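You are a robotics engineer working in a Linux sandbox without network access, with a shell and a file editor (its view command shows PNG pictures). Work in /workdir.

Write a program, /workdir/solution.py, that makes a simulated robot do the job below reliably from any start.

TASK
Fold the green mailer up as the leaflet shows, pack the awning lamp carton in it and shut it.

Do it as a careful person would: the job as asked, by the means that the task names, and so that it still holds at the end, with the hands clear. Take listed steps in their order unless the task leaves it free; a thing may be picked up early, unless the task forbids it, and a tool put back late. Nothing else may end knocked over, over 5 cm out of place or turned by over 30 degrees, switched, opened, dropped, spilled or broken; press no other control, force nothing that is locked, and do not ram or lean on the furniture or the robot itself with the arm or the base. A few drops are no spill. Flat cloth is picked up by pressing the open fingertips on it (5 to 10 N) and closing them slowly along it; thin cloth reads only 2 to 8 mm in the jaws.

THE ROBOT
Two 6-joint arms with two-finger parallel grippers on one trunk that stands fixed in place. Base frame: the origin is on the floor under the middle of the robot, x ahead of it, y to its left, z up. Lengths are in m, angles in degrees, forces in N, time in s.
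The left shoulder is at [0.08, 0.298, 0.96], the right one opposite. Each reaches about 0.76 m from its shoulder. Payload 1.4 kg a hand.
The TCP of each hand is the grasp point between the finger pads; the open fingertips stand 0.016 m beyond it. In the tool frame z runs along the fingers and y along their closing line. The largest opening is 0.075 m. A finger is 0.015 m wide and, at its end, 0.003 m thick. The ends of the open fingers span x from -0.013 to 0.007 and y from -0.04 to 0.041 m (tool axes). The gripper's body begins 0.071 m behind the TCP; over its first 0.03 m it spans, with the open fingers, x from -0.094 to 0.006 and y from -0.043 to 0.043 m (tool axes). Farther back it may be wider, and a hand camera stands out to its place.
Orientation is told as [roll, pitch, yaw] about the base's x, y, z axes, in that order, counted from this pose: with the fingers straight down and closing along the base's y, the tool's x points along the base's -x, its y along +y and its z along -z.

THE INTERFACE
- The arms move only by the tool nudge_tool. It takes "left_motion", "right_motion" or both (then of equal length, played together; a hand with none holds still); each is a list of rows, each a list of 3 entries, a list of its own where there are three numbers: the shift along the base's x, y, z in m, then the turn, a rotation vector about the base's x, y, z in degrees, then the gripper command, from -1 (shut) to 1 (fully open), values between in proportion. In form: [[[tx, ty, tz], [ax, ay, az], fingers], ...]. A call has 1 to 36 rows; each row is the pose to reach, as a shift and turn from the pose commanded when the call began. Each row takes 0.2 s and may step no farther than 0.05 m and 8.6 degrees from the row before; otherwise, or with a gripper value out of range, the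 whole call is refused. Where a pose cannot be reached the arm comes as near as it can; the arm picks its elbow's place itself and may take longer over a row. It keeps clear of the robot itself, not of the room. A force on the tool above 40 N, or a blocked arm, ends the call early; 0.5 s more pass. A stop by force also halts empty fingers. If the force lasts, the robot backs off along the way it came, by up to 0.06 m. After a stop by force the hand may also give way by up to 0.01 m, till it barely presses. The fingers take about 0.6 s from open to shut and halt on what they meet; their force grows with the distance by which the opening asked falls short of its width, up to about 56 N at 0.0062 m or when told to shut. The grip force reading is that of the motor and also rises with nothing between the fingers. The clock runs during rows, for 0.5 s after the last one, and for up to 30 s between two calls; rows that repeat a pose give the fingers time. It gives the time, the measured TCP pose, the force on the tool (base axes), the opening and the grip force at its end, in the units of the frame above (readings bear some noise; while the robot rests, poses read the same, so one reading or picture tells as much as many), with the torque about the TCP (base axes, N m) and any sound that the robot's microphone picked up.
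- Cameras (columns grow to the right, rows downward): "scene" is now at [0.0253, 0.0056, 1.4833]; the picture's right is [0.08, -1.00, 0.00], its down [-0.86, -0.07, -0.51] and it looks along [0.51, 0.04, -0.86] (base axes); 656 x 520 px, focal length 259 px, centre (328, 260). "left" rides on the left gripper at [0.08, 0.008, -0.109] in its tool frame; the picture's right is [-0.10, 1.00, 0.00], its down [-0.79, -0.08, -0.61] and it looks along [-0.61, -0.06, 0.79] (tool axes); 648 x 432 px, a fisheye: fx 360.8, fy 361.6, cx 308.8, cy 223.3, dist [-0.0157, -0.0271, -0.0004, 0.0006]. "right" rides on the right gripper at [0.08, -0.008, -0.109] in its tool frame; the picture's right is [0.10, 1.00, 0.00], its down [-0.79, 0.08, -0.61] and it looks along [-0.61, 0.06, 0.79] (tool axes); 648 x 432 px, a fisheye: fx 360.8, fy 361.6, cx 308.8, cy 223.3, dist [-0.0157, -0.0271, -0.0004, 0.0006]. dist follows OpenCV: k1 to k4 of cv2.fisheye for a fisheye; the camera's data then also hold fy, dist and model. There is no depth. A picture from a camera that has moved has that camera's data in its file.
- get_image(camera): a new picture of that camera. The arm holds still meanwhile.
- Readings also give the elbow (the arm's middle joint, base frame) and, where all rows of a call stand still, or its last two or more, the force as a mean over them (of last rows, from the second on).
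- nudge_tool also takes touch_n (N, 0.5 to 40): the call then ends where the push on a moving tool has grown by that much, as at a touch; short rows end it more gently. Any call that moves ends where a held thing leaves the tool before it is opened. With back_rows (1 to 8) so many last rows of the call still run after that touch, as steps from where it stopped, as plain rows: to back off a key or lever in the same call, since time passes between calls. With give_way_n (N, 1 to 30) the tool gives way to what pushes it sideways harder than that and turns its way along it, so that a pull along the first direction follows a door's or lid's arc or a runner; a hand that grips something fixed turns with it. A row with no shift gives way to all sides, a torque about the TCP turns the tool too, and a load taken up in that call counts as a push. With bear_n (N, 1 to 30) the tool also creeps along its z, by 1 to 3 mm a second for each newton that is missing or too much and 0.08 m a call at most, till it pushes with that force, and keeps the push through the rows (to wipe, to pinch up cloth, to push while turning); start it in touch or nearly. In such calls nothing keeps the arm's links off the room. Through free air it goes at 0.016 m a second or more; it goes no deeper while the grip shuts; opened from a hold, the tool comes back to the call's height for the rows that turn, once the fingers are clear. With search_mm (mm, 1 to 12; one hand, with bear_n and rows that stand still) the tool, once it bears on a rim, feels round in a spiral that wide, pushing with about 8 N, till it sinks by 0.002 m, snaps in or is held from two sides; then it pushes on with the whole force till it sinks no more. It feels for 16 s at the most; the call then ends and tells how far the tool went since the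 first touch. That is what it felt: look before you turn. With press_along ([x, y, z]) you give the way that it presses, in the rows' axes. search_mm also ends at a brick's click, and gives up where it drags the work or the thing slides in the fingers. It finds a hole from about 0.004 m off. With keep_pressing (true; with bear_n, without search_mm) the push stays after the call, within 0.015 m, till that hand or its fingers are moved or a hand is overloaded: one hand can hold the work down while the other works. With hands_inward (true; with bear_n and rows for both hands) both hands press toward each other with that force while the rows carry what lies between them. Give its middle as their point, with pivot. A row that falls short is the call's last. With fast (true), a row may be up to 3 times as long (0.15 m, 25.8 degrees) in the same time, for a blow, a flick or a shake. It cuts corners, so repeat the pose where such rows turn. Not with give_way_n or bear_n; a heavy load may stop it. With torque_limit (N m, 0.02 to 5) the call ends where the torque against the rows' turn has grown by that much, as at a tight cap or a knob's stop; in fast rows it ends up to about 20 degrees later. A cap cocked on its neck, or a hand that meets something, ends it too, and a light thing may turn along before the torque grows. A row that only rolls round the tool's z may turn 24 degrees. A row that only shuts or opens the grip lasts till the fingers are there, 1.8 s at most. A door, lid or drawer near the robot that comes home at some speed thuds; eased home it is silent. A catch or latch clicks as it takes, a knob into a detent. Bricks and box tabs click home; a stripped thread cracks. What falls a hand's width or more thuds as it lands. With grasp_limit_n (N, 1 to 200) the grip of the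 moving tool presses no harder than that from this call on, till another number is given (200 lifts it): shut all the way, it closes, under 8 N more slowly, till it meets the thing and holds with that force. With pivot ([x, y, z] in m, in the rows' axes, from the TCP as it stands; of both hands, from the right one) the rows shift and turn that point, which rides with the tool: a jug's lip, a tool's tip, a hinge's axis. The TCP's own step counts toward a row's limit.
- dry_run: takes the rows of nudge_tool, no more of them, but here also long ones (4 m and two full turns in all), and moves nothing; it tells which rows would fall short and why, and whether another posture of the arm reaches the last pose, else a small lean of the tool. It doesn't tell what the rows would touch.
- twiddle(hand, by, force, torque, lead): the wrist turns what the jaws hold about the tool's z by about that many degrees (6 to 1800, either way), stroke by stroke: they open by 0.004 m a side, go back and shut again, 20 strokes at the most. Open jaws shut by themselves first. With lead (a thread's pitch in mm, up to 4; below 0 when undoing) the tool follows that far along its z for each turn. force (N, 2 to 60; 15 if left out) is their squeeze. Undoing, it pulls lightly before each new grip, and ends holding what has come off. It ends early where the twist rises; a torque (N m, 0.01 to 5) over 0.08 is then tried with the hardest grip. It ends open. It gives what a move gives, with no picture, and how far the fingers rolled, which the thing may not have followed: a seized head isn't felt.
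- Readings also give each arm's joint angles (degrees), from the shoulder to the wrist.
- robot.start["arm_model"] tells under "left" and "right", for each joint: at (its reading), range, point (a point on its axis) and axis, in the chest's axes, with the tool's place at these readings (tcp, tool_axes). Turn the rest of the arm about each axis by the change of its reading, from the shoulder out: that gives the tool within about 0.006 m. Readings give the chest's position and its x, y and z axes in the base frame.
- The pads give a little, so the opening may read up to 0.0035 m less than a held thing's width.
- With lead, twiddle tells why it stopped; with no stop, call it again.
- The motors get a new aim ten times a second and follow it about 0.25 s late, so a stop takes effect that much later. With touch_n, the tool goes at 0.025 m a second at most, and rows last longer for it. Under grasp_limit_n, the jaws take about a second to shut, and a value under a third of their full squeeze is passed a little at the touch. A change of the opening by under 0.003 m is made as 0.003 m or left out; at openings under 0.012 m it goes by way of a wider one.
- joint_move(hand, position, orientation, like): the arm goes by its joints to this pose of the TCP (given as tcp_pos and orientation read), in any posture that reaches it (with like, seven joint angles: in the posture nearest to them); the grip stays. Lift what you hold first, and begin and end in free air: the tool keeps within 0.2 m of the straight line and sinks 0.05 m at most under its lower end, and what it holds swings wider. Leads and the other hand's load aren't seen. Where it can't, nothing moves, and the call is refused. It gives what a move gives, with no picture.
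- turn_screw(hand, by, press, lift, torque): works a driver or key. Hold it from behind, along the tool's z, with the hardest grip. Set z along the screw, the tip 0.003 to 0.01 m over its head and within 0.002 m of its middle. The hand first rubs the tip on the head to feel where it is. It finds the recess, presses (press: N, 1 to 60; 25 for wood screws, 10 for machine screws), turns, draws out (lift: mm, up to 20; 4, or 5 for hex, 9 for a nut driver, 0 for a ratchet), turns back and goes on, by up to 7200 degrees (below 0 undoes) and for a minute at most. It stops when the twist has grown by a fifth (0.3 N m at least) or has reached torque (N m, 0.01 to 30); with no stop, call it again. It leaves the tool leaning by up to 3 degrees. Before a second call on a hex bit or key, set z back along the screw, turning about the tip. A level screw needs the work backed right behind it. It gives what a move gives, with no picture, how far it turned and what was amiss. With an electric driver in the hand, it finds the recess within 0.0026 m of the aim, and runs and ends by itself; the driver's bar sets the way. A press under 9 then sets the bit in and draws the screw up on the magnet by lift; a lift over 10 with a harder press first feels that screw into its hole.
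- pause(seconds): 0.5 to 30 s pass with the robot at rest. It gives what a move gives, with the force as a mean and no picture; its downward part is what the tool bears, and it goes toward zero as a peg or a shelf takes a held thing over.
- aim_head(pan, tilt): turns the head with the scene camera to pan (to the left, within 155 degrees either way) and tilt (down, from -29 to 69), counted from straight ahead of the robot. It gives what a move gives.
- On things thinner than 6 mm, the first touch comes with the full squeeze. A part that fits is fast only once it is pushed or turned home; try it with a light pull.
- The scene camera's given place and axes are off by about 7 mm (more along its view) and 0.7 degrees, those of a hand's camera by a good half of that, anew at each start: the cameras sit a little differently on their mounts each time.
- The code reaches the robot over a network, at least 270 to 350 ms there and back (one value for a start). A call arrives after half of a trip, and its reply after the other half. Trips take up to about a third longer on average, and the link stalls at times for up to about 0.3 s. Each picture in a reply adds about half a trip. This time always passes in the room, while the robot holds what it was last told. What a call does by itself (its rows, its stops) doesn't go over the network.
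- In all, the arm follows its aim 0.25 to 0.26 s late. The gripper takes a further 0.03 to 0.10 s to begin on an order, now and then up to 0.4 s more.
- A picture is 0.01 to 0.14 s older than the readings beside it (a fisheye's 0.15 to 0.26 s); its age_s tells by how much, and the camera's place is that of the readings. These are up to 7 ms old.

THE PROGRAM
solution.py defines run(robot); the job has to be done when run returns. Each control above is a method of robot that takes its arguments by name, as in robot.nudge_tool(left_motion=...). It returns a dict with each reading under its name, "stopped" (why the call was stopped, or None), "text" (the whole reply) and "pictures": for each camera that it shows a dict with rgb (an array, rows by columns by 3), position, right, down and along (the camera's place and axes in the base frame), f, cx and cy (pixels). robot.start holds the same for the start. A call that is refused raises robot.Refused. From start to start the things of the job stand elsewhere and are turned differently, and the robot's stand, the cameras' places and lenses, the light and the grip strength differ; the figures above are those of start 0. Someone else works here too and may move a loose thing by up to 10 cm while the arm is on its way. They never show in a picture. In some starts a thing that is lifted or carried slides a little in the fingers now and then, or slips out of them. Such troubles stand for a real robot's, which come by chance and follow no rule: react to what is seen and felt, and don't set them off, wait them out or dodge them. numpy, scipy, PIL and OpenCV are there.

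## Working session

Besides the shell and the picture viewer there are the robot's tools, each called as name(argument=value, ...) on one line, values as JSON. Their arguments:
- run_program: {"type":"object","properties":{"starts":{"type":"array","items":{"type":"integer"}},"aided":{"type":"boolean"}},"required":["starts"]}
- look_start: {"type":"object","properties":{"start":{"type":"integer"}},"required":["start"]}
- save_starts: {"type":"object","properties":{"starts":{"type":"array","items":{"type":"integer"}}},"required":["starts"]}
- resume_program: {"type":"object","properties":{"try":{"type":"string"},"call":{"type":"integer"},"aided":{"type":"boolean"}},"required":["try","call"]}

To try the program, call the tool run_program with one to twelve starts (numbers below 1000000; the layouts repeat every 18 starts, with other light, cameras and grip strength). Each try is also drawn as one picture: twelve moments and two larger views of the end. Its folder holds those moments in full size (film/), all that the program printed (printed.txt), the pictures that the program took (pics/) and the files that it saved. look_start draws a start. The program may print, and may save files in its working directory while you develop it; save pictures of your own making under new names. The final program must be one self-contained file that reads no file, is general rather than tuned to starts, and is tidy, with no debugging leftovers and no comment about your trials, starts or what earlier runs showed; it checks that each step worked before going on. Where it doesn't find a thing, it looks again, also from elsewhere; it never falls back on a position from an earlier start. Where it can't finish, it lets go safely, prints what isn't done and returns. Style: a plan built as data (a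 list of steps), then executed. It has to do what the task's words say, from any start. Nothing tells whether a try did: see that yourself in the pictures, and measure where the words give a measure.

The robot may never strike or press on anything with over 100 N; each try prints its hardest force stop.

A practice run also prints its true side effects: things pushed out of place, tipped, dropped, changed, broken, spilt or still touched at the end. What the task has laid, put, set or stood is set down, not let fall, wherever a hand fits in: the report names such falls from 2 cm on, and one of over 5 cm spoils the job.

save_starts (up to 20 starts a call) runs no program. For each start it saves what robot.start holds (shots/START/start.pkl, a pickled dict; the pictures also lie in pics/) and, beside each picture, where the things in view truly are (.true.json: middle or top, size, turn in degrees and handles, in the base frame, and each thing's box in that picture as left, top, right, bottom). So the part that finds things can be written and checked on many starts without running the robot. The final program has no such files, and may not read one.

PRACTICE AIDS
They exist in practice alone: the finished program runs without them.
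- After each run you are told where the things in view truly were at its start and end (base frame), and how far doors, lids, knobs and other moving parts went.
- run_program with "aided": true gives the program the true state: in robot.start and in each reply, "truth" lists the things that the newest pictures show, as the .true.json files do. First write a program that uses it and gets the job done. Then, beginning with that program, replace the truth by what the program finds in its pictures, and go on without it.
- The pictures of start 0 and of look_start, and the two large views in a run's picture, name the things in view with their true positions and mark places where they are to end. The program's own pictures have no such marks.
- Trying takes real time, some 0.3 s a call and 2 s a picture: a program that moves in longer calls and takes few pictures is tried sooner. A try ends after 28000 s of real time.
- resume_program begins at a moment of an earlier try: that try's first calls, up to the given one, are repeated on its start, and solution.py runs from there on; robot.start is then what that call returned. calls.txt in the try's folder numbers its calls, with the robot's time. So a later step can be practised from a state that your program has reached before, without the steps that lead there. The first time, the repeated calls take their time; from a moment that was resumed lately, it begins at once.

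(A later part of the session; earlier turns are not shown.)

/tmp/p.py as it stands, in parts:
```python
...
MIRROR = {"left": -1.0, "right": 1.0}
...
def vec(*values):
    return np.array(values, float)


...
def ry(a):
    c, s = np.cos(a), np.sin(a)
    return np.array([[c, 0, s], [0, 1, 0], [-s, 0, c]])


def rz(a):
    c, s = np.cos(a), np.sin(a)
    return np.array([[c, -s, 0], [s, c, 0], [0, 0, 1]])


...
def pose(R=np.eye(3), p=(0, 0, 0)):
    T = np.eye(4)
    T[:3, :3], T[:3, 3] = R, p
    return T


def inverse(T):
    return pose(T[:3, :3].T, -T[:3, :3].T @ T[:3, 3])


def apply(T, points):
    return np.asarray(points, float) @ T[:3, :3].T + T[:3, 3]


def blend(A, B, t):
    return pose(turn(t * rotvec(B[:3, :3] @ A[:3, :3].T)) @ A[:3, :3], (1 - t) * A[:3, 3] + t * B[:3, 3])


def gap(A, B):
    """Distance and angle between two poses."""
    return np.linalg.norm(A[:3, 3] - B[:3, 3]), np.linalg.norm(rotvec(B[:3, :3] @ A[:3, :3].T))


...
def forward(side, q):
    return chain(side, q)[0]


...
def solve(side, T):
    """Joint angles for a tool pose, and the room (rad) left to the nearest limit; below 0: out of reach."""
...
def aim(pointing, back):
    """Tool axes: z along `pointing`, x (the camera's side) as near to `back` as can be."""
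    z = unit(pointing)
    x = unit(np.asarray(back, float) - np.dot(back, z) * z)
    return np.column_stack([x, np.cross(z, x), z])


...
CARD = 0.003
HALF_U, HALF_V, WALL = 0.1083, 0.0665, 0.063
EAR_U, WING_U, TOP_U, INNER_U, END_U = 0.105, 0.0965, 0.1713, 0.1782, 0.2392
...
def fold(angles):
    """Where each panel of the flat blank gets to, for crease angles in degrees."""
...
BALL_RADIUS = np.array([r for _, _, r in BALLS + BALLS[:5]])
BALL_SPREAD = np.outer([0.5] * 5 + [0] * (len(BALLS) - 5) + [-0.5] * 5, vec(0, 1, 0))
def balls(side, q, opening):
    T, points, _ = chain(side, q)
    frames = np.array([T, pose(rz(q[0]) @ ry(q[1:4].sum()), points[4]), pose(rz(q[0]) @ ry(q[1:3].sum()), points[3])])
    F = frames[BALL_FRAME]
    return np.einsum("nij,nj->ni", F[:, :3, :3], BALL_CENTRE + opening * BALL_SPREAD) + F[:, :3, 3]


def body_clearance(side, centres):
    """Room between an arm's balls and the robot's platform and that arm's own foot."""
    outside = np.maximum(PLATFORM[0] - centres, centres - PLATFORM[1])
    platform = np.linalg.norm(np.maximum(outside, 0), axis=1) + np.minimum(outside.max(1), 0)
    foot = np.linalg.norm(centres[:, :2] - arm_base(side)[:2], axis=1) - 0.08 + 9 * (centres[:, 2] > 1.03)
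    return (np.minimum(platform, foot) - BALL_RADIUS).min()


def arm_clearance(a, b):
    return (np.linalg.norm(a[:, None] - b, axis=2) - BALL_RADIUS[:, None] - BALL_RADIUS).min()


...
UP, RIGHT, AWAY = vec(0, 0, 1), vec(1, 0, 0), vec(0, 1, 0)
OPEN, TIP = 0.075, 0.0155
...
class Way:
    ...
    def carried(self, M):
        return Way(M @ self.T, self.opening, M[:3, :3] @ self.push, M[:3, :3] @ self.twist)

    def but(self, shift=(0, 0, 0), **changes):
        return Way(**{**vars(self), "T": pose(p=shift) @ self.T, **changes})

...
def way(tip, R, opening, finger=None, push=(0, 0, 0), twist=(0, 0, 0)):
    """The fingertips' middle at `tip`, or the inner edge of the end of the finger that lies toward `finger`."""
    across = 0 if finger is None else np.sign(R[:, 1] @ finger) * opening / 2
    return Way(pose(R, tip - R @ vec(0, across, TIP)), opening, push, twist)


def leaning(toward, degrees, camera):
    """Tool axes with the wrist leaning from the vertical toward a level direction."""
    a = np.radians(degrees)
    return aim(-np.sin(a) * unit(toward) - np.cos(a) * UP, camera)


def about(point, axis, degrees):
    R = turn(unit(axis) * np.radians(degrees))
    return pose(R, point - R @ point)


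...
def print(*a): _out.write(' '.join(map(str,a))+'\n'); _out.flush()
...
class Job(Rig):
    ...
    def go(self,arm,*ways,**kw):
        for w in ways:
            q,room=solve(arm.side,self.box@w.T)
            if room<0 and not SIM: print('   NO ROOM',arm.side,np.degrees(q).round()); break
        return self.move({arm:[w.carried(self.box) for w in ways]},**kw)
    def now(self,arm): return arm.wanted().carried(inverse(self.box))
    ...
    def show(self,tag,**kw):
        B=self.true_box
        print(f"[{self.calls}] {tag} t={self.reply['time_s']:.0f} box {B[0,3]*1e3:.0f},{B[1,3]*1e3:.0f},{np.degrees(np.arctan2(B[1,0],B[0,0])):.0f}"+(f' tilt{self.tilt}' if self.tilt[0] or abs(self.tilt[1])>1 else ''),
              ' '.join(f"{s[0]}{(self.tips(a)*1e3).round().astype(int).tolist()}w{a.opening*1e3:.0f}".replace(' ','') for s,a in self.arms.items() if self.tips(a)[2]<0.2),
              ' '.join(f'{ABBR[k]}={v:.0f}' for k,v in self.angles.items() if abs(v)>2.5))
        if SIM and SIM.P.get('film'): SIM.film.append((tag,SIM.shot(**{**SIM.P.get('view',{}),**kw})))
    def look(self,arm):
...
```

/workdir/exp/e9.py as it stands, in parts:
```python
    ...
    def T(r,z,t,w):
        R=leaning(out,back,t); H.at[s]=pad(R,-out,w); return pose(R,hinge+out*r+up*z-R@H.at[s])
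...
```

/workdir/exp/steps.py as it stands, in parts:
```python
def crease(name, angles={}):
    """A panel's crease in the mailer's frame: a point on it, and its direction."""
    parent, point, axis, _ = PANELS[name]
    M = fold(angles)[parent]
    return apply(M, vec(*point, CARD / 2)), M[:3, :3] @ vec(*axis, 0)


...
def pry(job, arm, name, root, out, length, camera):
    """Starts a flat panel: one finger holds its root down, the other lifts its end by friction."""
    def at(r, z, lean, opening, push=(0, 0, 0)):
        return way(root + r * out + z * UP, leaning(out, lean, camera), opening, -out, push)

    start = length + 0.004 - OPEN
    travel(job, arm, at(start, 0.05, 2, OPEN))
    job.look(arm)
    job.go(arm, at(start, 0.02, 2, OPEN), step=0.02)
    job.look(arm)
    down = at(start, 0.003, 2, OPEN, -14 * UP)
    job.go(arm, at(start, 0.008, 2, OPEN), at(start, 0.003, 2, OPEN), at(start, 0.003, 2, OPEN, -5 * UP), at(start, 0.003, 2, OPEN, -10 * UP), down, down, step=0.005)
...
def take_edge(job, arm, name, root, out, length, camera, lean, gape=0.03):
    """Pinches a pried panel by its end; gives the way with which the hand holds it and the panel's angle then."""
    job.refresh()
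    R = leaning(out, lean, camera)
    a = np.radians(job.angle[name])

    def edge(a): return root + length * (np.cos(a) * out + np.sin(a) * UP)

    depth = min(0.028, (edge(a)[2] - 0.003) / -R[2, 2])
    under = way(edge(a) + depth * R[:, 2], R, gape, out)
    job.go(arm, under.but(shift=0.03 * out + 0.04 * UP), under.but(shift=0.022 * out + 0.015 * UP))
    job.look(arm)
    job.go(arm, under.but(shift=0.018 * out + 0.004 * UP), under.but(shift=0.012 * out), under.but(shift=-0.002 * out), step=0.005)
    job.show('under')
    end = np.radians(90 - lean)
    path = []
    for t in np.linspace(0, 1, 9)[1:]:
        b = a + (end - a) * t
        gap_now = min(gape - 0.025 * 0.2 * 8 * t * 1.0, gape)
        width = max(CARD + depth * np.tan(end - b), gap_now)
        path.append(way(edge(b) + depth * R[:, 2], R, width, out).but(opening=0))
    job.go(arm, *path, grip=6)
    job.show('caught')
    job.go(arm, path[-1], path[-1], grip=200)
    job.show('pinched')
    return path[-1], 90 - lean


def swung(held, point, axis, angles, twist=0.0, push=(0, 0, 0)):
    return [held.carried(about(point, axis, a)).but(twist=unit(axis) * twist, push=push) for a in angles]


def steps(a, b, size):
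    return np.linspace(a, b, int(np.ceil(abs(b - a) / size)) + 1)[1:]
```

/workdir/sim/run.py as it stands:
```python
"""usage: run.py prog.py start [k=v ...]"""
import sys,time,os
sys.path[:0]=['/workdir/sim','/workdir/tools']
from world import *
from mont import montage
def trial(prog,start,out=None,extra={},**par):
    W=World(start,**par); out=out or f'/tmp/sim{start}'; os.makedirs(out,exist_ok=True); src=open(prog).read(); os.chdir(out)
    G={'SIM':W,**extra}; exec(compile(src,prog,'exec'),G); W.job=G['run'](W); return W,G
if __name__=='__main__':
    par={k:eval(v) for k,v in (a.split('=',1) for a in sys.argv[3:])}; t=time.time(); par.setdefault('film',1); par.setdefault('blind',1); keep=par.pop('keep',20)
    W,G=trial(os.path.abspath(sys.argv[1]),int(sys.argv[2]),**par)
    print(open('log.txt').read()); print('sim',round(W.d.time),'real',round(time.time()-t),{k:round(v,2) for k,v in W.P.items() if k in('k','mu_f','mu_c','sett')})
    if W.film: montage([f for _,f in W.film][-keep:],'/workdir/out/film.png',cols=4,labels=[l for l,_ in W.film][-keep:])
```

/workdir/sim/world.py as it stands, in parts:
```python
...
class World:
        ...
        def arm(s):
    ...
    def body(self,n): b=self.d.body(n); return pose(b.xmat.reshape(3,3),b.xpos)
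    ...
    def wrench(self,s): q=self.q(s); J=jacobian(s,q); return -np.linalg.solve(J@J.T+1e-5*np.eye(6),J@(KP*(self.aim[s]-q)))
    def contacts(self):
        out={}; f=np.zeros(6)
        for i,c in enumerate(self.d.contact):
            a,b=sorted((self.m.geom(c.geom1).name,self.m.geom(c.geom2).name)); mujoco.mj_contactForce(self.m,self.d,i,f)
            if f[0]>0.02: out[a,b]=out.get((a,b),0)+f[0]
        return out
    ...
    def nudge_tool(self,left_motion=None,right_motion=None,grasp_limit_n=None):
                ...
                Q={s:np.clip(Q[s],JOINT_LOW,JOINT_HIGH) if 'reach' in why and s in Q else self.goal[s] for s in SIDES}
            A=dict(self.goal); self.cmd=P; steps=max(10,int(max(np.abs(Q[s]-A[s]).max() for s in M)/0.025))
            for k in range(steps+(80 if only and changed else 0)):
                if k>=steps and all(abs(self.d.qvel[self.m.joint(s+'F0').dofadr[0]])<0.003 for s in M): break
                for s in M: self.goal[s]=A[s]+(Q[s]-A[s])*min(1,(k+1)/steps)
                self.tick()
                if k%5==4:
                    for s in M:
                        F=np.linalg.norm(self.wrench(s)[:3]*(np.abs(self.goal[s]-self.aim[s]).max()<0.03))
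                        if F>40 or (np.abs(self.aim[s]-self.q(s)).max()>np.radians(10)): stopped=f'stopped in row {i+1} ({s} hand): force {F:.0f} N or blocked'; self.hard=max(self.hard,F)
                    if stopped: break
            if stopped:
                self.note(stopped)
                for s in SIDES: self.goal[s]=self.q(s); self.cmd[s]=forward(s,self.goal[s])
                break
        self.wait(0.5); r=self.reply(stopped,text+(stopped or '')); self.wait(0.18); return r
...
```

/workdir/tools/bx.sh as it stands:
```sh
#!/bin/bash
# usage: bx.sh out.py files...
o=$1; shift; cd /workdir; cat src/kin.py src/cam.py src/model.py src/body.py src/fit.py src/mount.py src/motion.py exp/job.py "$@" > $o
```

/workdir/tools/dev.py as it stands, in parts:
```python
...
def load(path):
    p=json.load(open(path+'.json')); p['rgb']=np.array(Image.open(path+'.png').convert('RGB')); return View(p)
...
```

View /workdir/out/film.png

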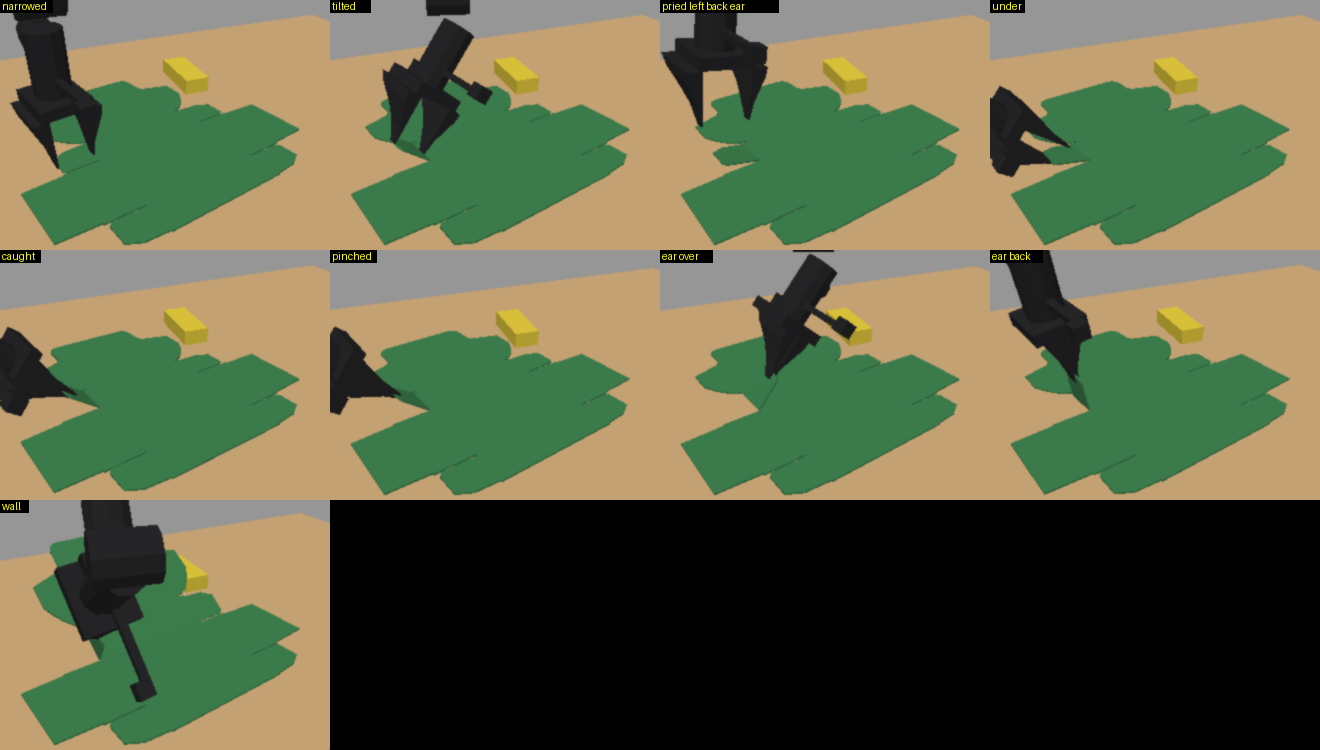

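```bash
cd /workdir && cat >> exp/steps.py <<'E'


def room(job, arm, w, other=None):
    """How much room an arm has at a way: to its joints' limits, the robot's body, the table and the other arm."""
    q, turning = solve(arm.side, job.box @ w.T)
    centres = balls(arm.side, q, w.opening)
    over_table = (centres[:, 2] - BALL_RADIUS - job.box[2, 3])[BALL_SPREAD[:, 1] == 0].min()
    found = [turning * 0.15, body_clearance(arm.side, centres), over_table]
    if other is not None:
        found.append(arm_clearance(centres, balls(other.side, other.want + other.offset, other.opening)))
    return min(found)


def ear_hold(name, angles, slant, opening):
    """A hand about an ear, its fingers slanting from the ear's length toward the wall's top."""
    M, s = fold(angles)[name], MIRROR[name.split()[0]]
    a = np.radians(slant)
    R = M[:3, :3] @ aim(vec(-s * np.cos(a), -np.sin(a), 0), vec(s * np.sin(a), -np.cos(a), 0))
    centre = vec(s * (EAR_U + 0.04), HALF_V + 0.028, CARD / 2)
    return way(apply(M, centre) + 0.018 * R[:, 2], R, opening)


def along(w, distance):
    return w.but(shift=distance * w.T[:3, 2])


def place_at(x, y, yaw):
    return pose(rz(np.radians(yaw)), (x, y, 0.74))


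def raise_back(job, arm, name, held, goal):
    p, ax = crease('back')
    wall, slant = 0, 0
    for stroke in range(4):
        near = pose(goal[:3, :3], (min(job.box[0, 3], 0.31), *goal[1:3, 3]))
        last = slant >= 38
        shift = inverse(job.box) @ (goal if last else near)
        top = 96 if last else min(92, slant + 55)
        angles = steps(wall, top, 6)
        path = []
        for k, a in enumerate(angles):
            w = held.carried(about(p, ax, a - wall)).but(twist=ax * (0.06 + 0.002 * a), push=-2 * UP)
            w = w.carried(blend(np.eye(4), shift, (k + 1) / len(angles)))
            if not last and k > 3 and room(job, arm, w) < 0.008:
                break
            path.append(w)
        print('stroke', slant, 'to', angles[len(path) - 1], 'room', round(min(room(job, arm, w) for w in path), 3))
        job.go(arm, *path)
        job.show('stroke')
        if last:
            job.go(arm, path[-1].but(push=-8 * UP, twist=0.1 * path[-1].twist))
            job.show('held')
            return
        back = path[-1].carried(about(apply(blend(np.eye(4), shift, len(path) / len(angles)), p), shift[:3, :3] @ ax, -0.6 * (angles[len(path) - 1] - wall))).but(push=(0, 0, 0), twist=(0, 0, 0))
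        job.go(arm, back, back.but(opening=0.04), along(back, -0.05).but(opening=0.04))
        job.look(arm)
        wall = job.angle['back']
        slant = next((g for g in range(50, -1, -4) if min(room(job, arm, along(ear_hold(name, job.angle, g, 0.04), -d)) for d in (0, 0.05)) > 0.006), 0)
        around = ear_hold(name, job.angle, slant, 0.04)
        job.go(arm, along(around, -0.055), around, step=0.02)
        held = around.but(opening=0)
        job.go(arm, held, held)
        job.show('regrasped')
E
cat > exp/m1.py <<'E'
def main(job):
    L=job.arms['left']; s='left'; o=L.out; name=s+' back ear'
    root=o*EAR_U+0.093*AWAY
    pry(job,L,name,root,o,0.0624,-AWAY)
    held,a=take_edge(job,L,name,root,o,0.0624,-AWAY,50)
    p,ax=crease(name)
    job.go(L,*swung(held,p,ax,steps(0,132-a,7),0.06,-2*UP),*swung(held,p,ax,steps(132-a,80-a,7),0,-2*UP)); job.show('ear back')
    raise_back(job,L,name,job.now(L),place_at(0.37,np.clip(job.box[1,3],0.06,0.2),-90))
E
tools/bx.sh /tmp/p.py exp/steps.py exp/m1.py && for i in 4 14 17; do python3 sim/run.py /tmp/p.py $i | tail -n +6; done
```

```text
   TEXT 7 out of reach, approached as far as the arm can: row 1 (left: out of reach [-14.  81. -70. -10.   3.   5.]) stopped in row 1 (left hand): force 117 N or blocked
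[7] tilted t=8 box 422,79,-110 l[-134,70,43]w53 
   TEXT 8 out of reach, approached as far as the arm can: row 1 (left: out of reach [-17.  80. -73.  -9.  -5.   2.]) 
[8] pried left back ear t=11 box 422,79,-110 l[-136,75,72]w75 
   TEXT 9 out of reach, approached as far as the arm can: row 1 (left: out of reach [-13.  76. -73.  -5.   2.   5.]) stopped in row 10 (left hand): force 74 N or blocked
   TEXT 11 out of reach, approached as far as the arm can: row 1 (left: out of reach [  5.  88. -76.  -2.  48.  32.]) stopped in row 1 (left hand): force 76 N or blocked
[11] under t=16 box 422,79,-110 l[-173,59,22]w30 
   TEXT 12 out of reach, approached as far as the arm can: row 1 (left: out of reach [  4.  90. -76.  -2.  49.  30.]) stopped in row 1 (left hand): force 121 N or blocked
[12] caught t=17 box 422,79,-110 l[-173,59,22]w15 
   TEXT 13 out of reach, approached as far as the arm can: row 1 (left: out of reach [  3.  89. -76.  -2.  49.  30.]) stopped in row 1 (left hand): force 111 N or blocked
[13] pinched t=18 box 422,79,-110 l[-173,59,22]w0 
   TEXT 14 out of reach, approached as far as the arm can: row 1 (left: out of reach [  2.  88. -76.  -2.  44.  27.]) stopped in row 1 (left hand): force 106 N or blocked
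[14] ear back t=18 box 422,79,-110 l[-173,59,22]w0 
stroke 0 to 27.5 room 0.011
[15] stroke t=21 box 422,79,-110 l[-154,-42,10]w0 
   TEXT 18 out of reach, approached as far as the arm can: row 5 (left: out of reach [ 13.  96. -75.  -3.  65.  52.]) stopped in row 9 (left hand): force 0 N or blocked
   TEXT 19 out of reach, approached as far as the arm can: row 1 (left: out of reach [ 13.  95. -73.   0.  71.  62.]) stopped in row 4 (left hand): force 0 N or blocked
[19] regrasped t=28 box 442,76,-115 l[-186,0,16]w0 
stroke 0 to 22.0 room -0.242
   TEXT 20 out of reach, approached as far as the arm can: row 1 (left: out of reach [ 12.  95. -73.  -0.  69.  62.]) stopped in row 2 (left hand): force 104 N or blocked
[20] stroke t=29 box 442,76,-115 l[-186,1,16]w0 
   TEXT 21 out of reach, approached as far as the arm can: row 1 (left: out of reach [ 12.  95. -73.  -1.  69.  63.]) stopped in row 4 (left hand): force 0 N or blocked
   TEXT 23 out of reach, approached as far as the arm can: row 1 (left: out of reach [ 12.  96. -76.   2.  68.  63.]) stopped in row 5 (left hand): force 0 N or blocked
   TEXT 24 out of reach, approached as far as the arm can: row 1 (left: out of reach [ 11.  94. -73.   1.  70.  64.]) stopped in row 2 (left hand): force 103 N or blocked
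[24] regrasped t=34 box 446,74,-116 l[-182,-1,21]w0 
stroke 0 to 22.0 room -0.292
   TEXT 25 out of reach, approached as far as the arm can: row 1 (left: out of reach [ 11.  95. -76.   2.  70.  64.]) stopped in row 2 (left hand): force 60 N or blocked
[25] stroke t=36 box 446,74,-116 l[-182,0,21]w0 
   TEXT 26 out of reach, approached as far as the arm can: row 1 (left: out of reach [ 11.  94. -71.  -1.  70.  64.]) stopped in row 4 (left hand): force 0 N or blocked
   TEXT 28 out of reach, approached as far as the arm can: row 1 (left: out of reach [ 11.  95. -76.   2.  69.  64.]) stopped in row 2 (left hand): force 261 N or blocked
   TEXT 29 out of reach, approached as far as the arm can: row 1 (left: out of reach [ 10.  95. -72.  -3.  70.  65.]) stopped in row 5 (left hand): force 0 N or blocked
[29] regrasped t=41 box 446,74,-116 l[-165,-8,9]w0 
stroke 0 to 22.0 room -0.301
   TEXT 30 out of reach, approached as far as the arm can: row 1 (left: out of reach [  8.  94. -72.   1.  64.  66.]) stopped in row 2 (left hand): force 79 N or blocked
[30] stroke t=42 box 446,74,-116 l[-166,-7,8]w0 
   TEXT 31 out of reach, approached as far as the arm can: row 1 (left: out of reach [  8.  95. -74.   2.  65.  66.]) stopped in row 2 (left hand): force 259 N or blocked
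   TEXT 33 out of reach, approached as far as the arm can: row 1 (left: out of reach [  8.  95. -76.   2.  64.  66.]) stopped in row 2 (left hand): force 176 N or blocked
   TEXT 34 out of reach, approached as far as the arm can: row 1 (left: out of reach [  8.  93. -72.   2.  66.  65.]) stopped in row 3 (left hand): force 254 N or blocked
[34] regrasped t=46 box 453,74,-117 l[-161,-6,15]w0 

sim 47 real 4 {'k': 1.37, 'mu_f': 0.85, 'mu_c': 0.6, 'sett': 0.59}
[13] pinched t=24 box 247,144,-87 tilt(1, 2) l[-140,93,31]w0 r[602,99,193]w75 LBE=38
[14] ear back t=29 box 252,178,-90 l[-107,95,46]w2 r[631,120,193]w75 LBE=83
stroke 0 to 22.0 room 0.014
[15] stroke t=31 box 236,173,-93 l[-108,86,49]w1 r[617,171,193]w75 back=9 lid=-4 LBE=83
[19] regrasped t=38 box 233,171,-93 l[-111,86,23]w2 r[616,172,193]w75 LBE=75
stroke 30 to 39.66666666666667 room 0.022
[20] stroke t=40 box 231,170,-92 l[-110,68,31]w2 r[616,168,193]w75 back=38 lid=-4 LBE=76
[24] regrasped t=46 box 229,169,-93 tilt(2, 2) l[-113,83,34]w2 r[613,174,193]w75 back=8 lid=-4 LBE=75
stroke 42 to 96.0 room 0.002
   TEXT 25 stopped in row 6 (left hand): force 0 N or blocked
[25] stroke t=48 box 239,170,-93 l[-112,70,38]w2 r[614,169,193]w75 back=28 lid=-4 LBE=77
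   TEXT 26 stopped in row 4 (left hand): force 0 N or blocked
[26] held t=50 box 254,165,-92 l[-112,59,38]w2 r[614,139,193]w75 back=41 lid=-4 LBE=77

sim 50 real 6 {'k': 1.3, 'mu_f': 0.81, 'mu_c': 0.56, 'sett': 0.65}
[13] pinched t=24 box 407,275,-59 tilt(1, 1) l[-142,94,33]w0 r[505,-422,196]w75 LBE=40
   TEXT 14 stopped in row 16 (left hand): force 51 N or blocked
[14] ear back t=28 box 407,286,-59 l[-75,95,43]w2 r[515,-428,196]w75 LBE=126
stroke 0 to 55.0 room 0.013
[15] stroke t=31 box 338,171,-76 l[-84,50,54]w2 r[525,-158,196]w75 back=48 lid=-3 LBE=114
   TEXT 18 stopped in row 11 (left hand): force 49 N or blocked
[19] regrasped t=39 box 324,158,-80 l[-123,92,61]w2 r[523,-109,196]w75 back=13 lid=-4 LBE=71
stroke 38 to 96.0 room -0.008
   TEXT 20 stopped in row 4 (left hand): force 0 N or blocked
[20] stroke t=40 box 314,162,-83 l[-120,87,63]w1 r[534,-67,196]w75 back=17 lid=-4 LBE=73
   TEXT 21 stopped in row 4 (left hand): force 0 N or blocked
[21] held t=42 box 315,166,-85 l[-122,75,65]w2 r[540,-50,196]w75 back=28 lid=-4 LBE=71

sim 42 real 5 {'k': 1.31, 'mu_f': 0.75, 'mu_c': 0.53, 'sett': 0.61}
```

```bash
cd /workdir && python3 - <<'E'
s=open('sim/world.py').read()
old=s[s.index("                        F=np.linalg.norm(self.wrench(s)"):s.index("                    if stopped: break\n            if stopped:")]
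new='''                        F=self.load(s); lag=gap(forward(s,self.aim[s]),forward(s,self.q(s)))[0]; slow=np.abs(self.d.qvel[self.m.joint(s+'J0').dofadr[0]:][:6]).max()<0.2; self.hard=max(self.hard,F)
                        if F>38 or (slow and lag>0.052): stopped=f'stopped in row {i+1} ({s} hand): force {F:.0f} N, lag {lag:.3f}'
'''
s=s.replace(old,new)
s=s.replace("    def contacts(self):","""    def load(self,s):
        mujoco.mj_rnePostConstraint(self.m,self.d); b=self.m.body(s+'L0').id; return float(np.linalg.norm(self.d.cfrc_ext[b:b+9,3:].sum(0)))
    def contacts(self):""")
open('sim/world.py','w').write(s)
s=open('exp/steps.py').read()
s=s.replace('''    def at(r, z, lean, opening, push=(0, 0, 0)):
        return way(root + r * out + z * UP, leaning(out, lean, camera), opening, -out, push)

    start = length + 0.004 - OPEN
''','''    def at(r, z, lean, opening, push=(0, 0, 0)):
        return way(root + r * out + (z + 0.006 * np.sin(slant)) * UP, leaning(out, lean, camera) @ ry(-slant), opening, -out, push)

    start = length + 0.004 - OPEN
    for slant in np.radians(np.arange(0, 41, 4)):
        if min(room(job, arm, at(start, z, lean, OPEN)) for z, lean in ((0, 2), (0.1, 2), (0.04, -40))) > 0.01:
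            break
    print('slant', np.degrees(slant))
''')
s=s.replace('''    R = leaning(out, lean, camera)
    a = np.radians(job.angle[name])
''','''    a = np.radians(job.angle[name])
    for slant in np.radians(np.arange(-24, 41, 4)):
        R = leaning(out, lean, camera) @ ry(-slant)
        near = way(root + length * out + 0.004 * UP, R, gape, out)
        if min(room(job, arm, w) for w in [near.but(shift=0.02 * out + 0.04 * UP), near] + swung(near, root, np.cross(out, UP), (50, 100))) > 0.006:
            break
    print('slant', np.degrees(slant))
    aside = np.cross(out, UP)
''')
s=s.replace('''    depth = min(0.028, (edge(a)[2] - 0.003) / -R[2, 2])
''','''    inward = leaning(out, lean, camera)[:, 2]
    depth = min(0.028, (edge(a)[2] - 0.003 - 0.007 * abs(np.sin(slant))) / -inward[2])
''').replace("edge(a) + depth * R[:, 2]","edge(a) + depth * inward").replace("edge(b) + depth * R[:, 2]","edge(b) + depth * inward")
s=s.replace("    return path[-1], 90 - lean\n","    job.memo['slant'] = -np.degrees(slant)\n    return path[-1], 90 - lean\n").replace("wall, slant = 0, 0","wall, slant = 0, job.memo['slant']")
open('exp/steps.py','w').write(s)
E
cat > exp/m1.py <<'E'
def main(job):
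    s='left' if job.box[1,3]>0 else 'right'; L=job.arms[s]; o=L.out; name=s+' back ear'
    root=o*EAR_U+0.093*AWAY
    pry(job,L,name,root,o,0.0624,-AWAY)
    held,a=take_edge(job,L,name,root,o,0.0624,-AWAY,50)
    p,ax=crease(name)
    job.go(L,*swung(held,p,ax,steps(0,132-a,7),0.06,-2*UP),*swung(held,p,ax,steps(132-a,80-a,7),0,-2*UP)); job.show('ear back')
    raise_back(job,L,name,job.now(L),place_at(0.37,np.clip(job.box[1,3],-0.2,0.2),-90))
E
tools/bx.sh /tmp/p.py exp/steps.py exp/m1.py && for i in 4 14 17 1; do python3 sim/run.py /tmp/p.py $i | grep -v 'narrowed\|tilted\|under\|caught' | cut -c1-150; done
```

```text
slant 12.000000000000002
   TEXT 5 stopped in row 8 (left hand): force 10 N, lag 0.054
   TEXT 6 stopped in row 3 (left hand): force 10 N, lag 0.056
   TEXT 7 stopped in row 3 (left hand): force 12 N, lag 0.052
[8] pried left back ear t=13 box 417,67,-110 l[-151,93,77]w75 
slant 24.000000000000004
[13] pinched t=23 box 416,64,-110 l[-157,92,46]w0 
[14] ear back t=28 box 416,64,-110 l[-116,83,57]w0 
stroke -24.000000000000004 to 30.999999999999996 room 0.01
[15] stroke t=31 box 416,64,-110 l[-89,-106,60]w0 
   TEXT 18 out of reach, approached as far as the arm can: row 11 (left: out of reach [  8.  93. -71.  -6.  69.  37.]) stopped in row 20 (left hand): 
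   TEXT 19 out of reach, approached as far as the arm can: row 1 (left: out of reach [  6.  96. -76.   9.  70.  71.]) stopped in row 4 (left hand): fo
[19] regrasped t=40 box 418,63,-111 l[-147,35,22]w0 
stroke 0 to 22.0 room -0.232
   TEXT 20 out of reach, approached as far as the arm can: row 1 (left: out of reach [  5.  96. -76.   3.  71.  66.]) stopped in row 4 (left hand): fo
[20] stroke t=42 box 418,63,-111 l[-149,39,22]w0 
   TEXT 21 out of reach, approached as far as the arm can: row 1 (left: out of reach [  6.  94. -72.  -0.  71.  65.]) stopped in row 4 (left hand): fo
   TEXT 23 out of reach, approached as far as the arm can: row 1 (left: out of reach [  7.  94. -73.  -0.  72.  64.]) stopped in row 4 (left hand): fo
   TEXT 24 out of reach, approached as far as the arm can: row 1 (left: out of reach [  6.  96. -76.   1.  73.  63.]) stopped in row 4 (left hand): fo
[24] regrasped t=47 box 418,63,-111 l[-156,48,27]w0 
stroke 0 to 22.0 room -0.24
   TEXT 25 out of reach, approached as far as the arm can: row 1 (left: out of reach [  6.  95. -74.  -0.  73.  62.]) stopped in row 7 (left hand): fo
[25] stroke t=50 box 418,63,-111 l[-141,31,28]w0 
   TEXT 26 out of reach, approached as far as the arm can: row 1 (left: out of reach [  5.  95. -76.   7.  70.  73.]) stopped in row 4 (left hand): fo
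   TEXT 28 out of reach, approached as far as the arm can: row 1 (left: out of reach [  6.  95. -76.   3.  71.  69.]) stopped in row 4 (left hand): fo
   TEXT 29 out of reach, approached as far as the arm can: row 1 (left: out of reach [  5.  95. -76.   2.  71.  66.]) stopped in row 4 (left hand): fo
[29] regrasped t=55 box 418,63,-111 l[-152,48,27]w0 
stroke 0 to 22.0 room -0.24
   TEXT 30 out of reach, approached as far as the arm can: row 1 (left: out of reach [  5.  95. -76.   1.  71.  65.]) stopped in row 4 (left hand): fo
[30] stroke t=57 box 418,63,-111 l[-152,49,27]w0 
   TEXT 31 out of reach, approached as far as the arm can: row 1 (left: out of reach [  6.  93. -71.  -1.  72.  65.]) stopped in row 4 (left hand): fo
   TEXT 33 out of reach, approached as far as the arm can: row 1 (left: out of reach [  7.  94. -73.  -0.  72.  65.]) stopped in row 4 (left hand): fo
   TEXT 34 out of reach, approached as far as the arm can: row 1 (left: out of reach [  6.  95. -76.   2.  73.  64.]) stopped in row 5 (left hand): fo
[34] regrasped t=62 box 418,63,-111 l[-155,52,31]w0 

sim 62 real 5 {'k': 1.37, 'mu_f': 0.85, 'mu_c': 0.6, 'sett': 0.59}
slant 0.0
[8] pried left back ear t=14 box 248,161,-89 l[-144,93,77]w75 r[615,114,193]w75 LBE=18
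slant -12.000000000000002
[13] pinched t=24 box 252,149,-87 tilt(1, 2) l[-137,91,31]w0 r[607,88,193]w75 LBE=39
[14] ear back t=29 box 247,176,-90 l[-110,94,47]w2 r[629,125,193]w75 LBE=83
stroke 12.000000000000002 to 27.916666666666664 room 0.026
[15] stroke t=31 box 230,174,-94 l[-108,83,51]w1 r[615,187,193]w75 back=12 lid=-4 LBE=83
[19] regrasped t=38 box 226,164,-94 l[-112,89,30]w2 r[605,188,193]w75 LBE=76
stroke 34 to 41.53333333333333 room 0.022
[20] stroke t=40 box 223,162,-93 l[-112,66,38]w2 r[607,177,193]w75 back=39 lid=-4 LBE=76
[24] regrasped t=47 box 222,162,-93 tilt(4, 4) l[-113,81,32]w2 r[605,185,193]w75 back=8 lid=-4 LBE=75
stroke 42 to 96.0 room 0.002
   TEXT 25 stopped in row 11 (left hand): force 47 N, lag 0.063
[25] stroke t=50 box 247,161,-92 l[-112,57,33]w2 r[610,145,193]w75 back=47 lid=-4 LBE=76
   TEXT 26 stopped in row 3 (left hand): force 51 N, lag 0.030
[26] held t=51 box 249,164,-92 l[-112,54,31]w2 r[612,146,193]w75 back=53 lid=-3 LBE=77

sim 51 real 6 {'k': 1.3, 'mu_f': 0.81, 'mu_c': 0.56, 'sett': 0.65}
slant 0.0
[8] pried left back ear t=14 box 396,288,-61 l[-146,93,77]w75 r[538,-399,196]w75 LBE=15
slant 4.0
[13] pinched t=24 box 408,275,-59 l[-144,93,33]w1 r[506,-422,196]w75 LBE=38
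[14] ear back t=30 box 397,295,-62 l[-111,93,50]w2 r[549,-396,196]w75 LBE=81
stroke -4.0 to 45.333333333333336 room 0.024
[15] stroke t=32 box 310,219,-93 l[-108,64,57]w1 r[595,25,196]w75 back=32 lid=-4 LBE=84
[19] regrasped t=39 box 301,216,-89 tilt(2, 2) l[-114,89,29]w2 r[593,1,196]w75 back=3 lid=-3 LBE=70
stroke 22 to 71.36923076923077 room 0.021
   TEXT 20 out of reach, approached as far as the arm can: row 13 (left: the arm would meet the robot's body) 
[20] stroke t=43 box 293,213,-97 l[-111,56,34]w2 r[584,83,196]w75 back=61 LBE=76
[24] regrasped t=50 box 295,213,-97 tilt(15, 17) l[-117,75,41]w2 r[584,81,196]w75 back=21 lid=-4 LBE=72
stroke 42 to 96.0 room 0.002
[25] stroke t=54 box 386,191,-89 tilt(2, 3) l[-121,25,16]w2 r[567,-83,196]w75 back=92 LBE=70
[26] held t=55 box 382,194,-90 l[-120,25,11]w2 r[569,-78,196]w75 back=92 LBE=71

sim 55 real 8 {'k': 1.31, 'mu_f': 0.75, 'mu_c': 0.53, 'sett': 0.61}
slant 16.0
[8] pried right back ear t=15 box 402,-84,-133 l[-258,-367,194]w75 r[146,92,78]w75 RBE=15
slant 40.0
   TEXT 9 out of reach, approached as far as the arm can: row 7 (right: the arm would meet the robot's body) 
   TEXT 11 out of reach, approached as far as the arm can: row 1 (right: the arm would meet the robot's body) 
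   TEXT 12 out of reach, approached as far as the arm can: row 1 (right: the arm would meet the robot's body) 
   TEXT 13 out of reach, approached as far as the arm can: row 1 (right: the arm would meet the robot's body) 
[13] pinched t=28 box 402,-84,-133 l[-257,-367,194]w75 r[178,88,7]w0 RBE=16
   TEXT 14 out of reach, approached as far as the arm can: row 1 (right: the arm would meet the robot's body) 
[14] ear back t=34 box 429,-56,-131 l[-228,-362,194]w75 r[161,84,43]w0 RBE=18
stroke -40.0 to 15.0 room 0.03
[15] stroke t=37 box 429,-56,-131 l[-228,-362,194]w75 r[138,60,46]w0 RBE=17
   TEXT 18 stopped in row 14 (right hand): force 56 N, lag 0.020
[19] regrasped t=44 box 452,-39,-133 tilt(1, 2) l[-193,-372,194]w75 r[151,97,19]w0 RBE=16
stroke 0 to 22.0 room -0.009
[20] stroke t=46 box 370,-34,-108 l[-350,-178,194]w75 r[165,95,22]w2 back=19 lid=-4 RBE=9
[24] regrasped t=52 box 368,-6,-108 tilt(1, 5) l[-325,-166,194]w75 r[152,104,21]w0 RBE=14
stroke 0 to 22.180000000000003 room -0.011
[25] stroke t=54 box 315,-28,-93 l[-381,-27,194]w75 r[161,98,28]w1 back=18 lid=-4 RBE=15
[29] regrasped t=60 box 295,-22,-88 tilt(1, 4) l[-376,25,194]w75 r[140,105,19]w0 RBE=14
stroke 0 to 22.36 room -0.01
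[30] stroke t=62 box 248,-58,-73 l[-376,180,194]w75 r[157,101,30]w1 back=16 lid=-4 RBE=18
   TEXT 33 stopped in row 7 (right hand): force 20 N, lag 0.057
[34] regrasped t=68 box 234,-78,-66 l[-365,243,194]w75 r[147,118,13]w0 RBE=21

sim 68 real 7 {'k': 1.11, 'mu_f': 0.99, 'mu_c': 0.47, 'sett': 0.66}
```

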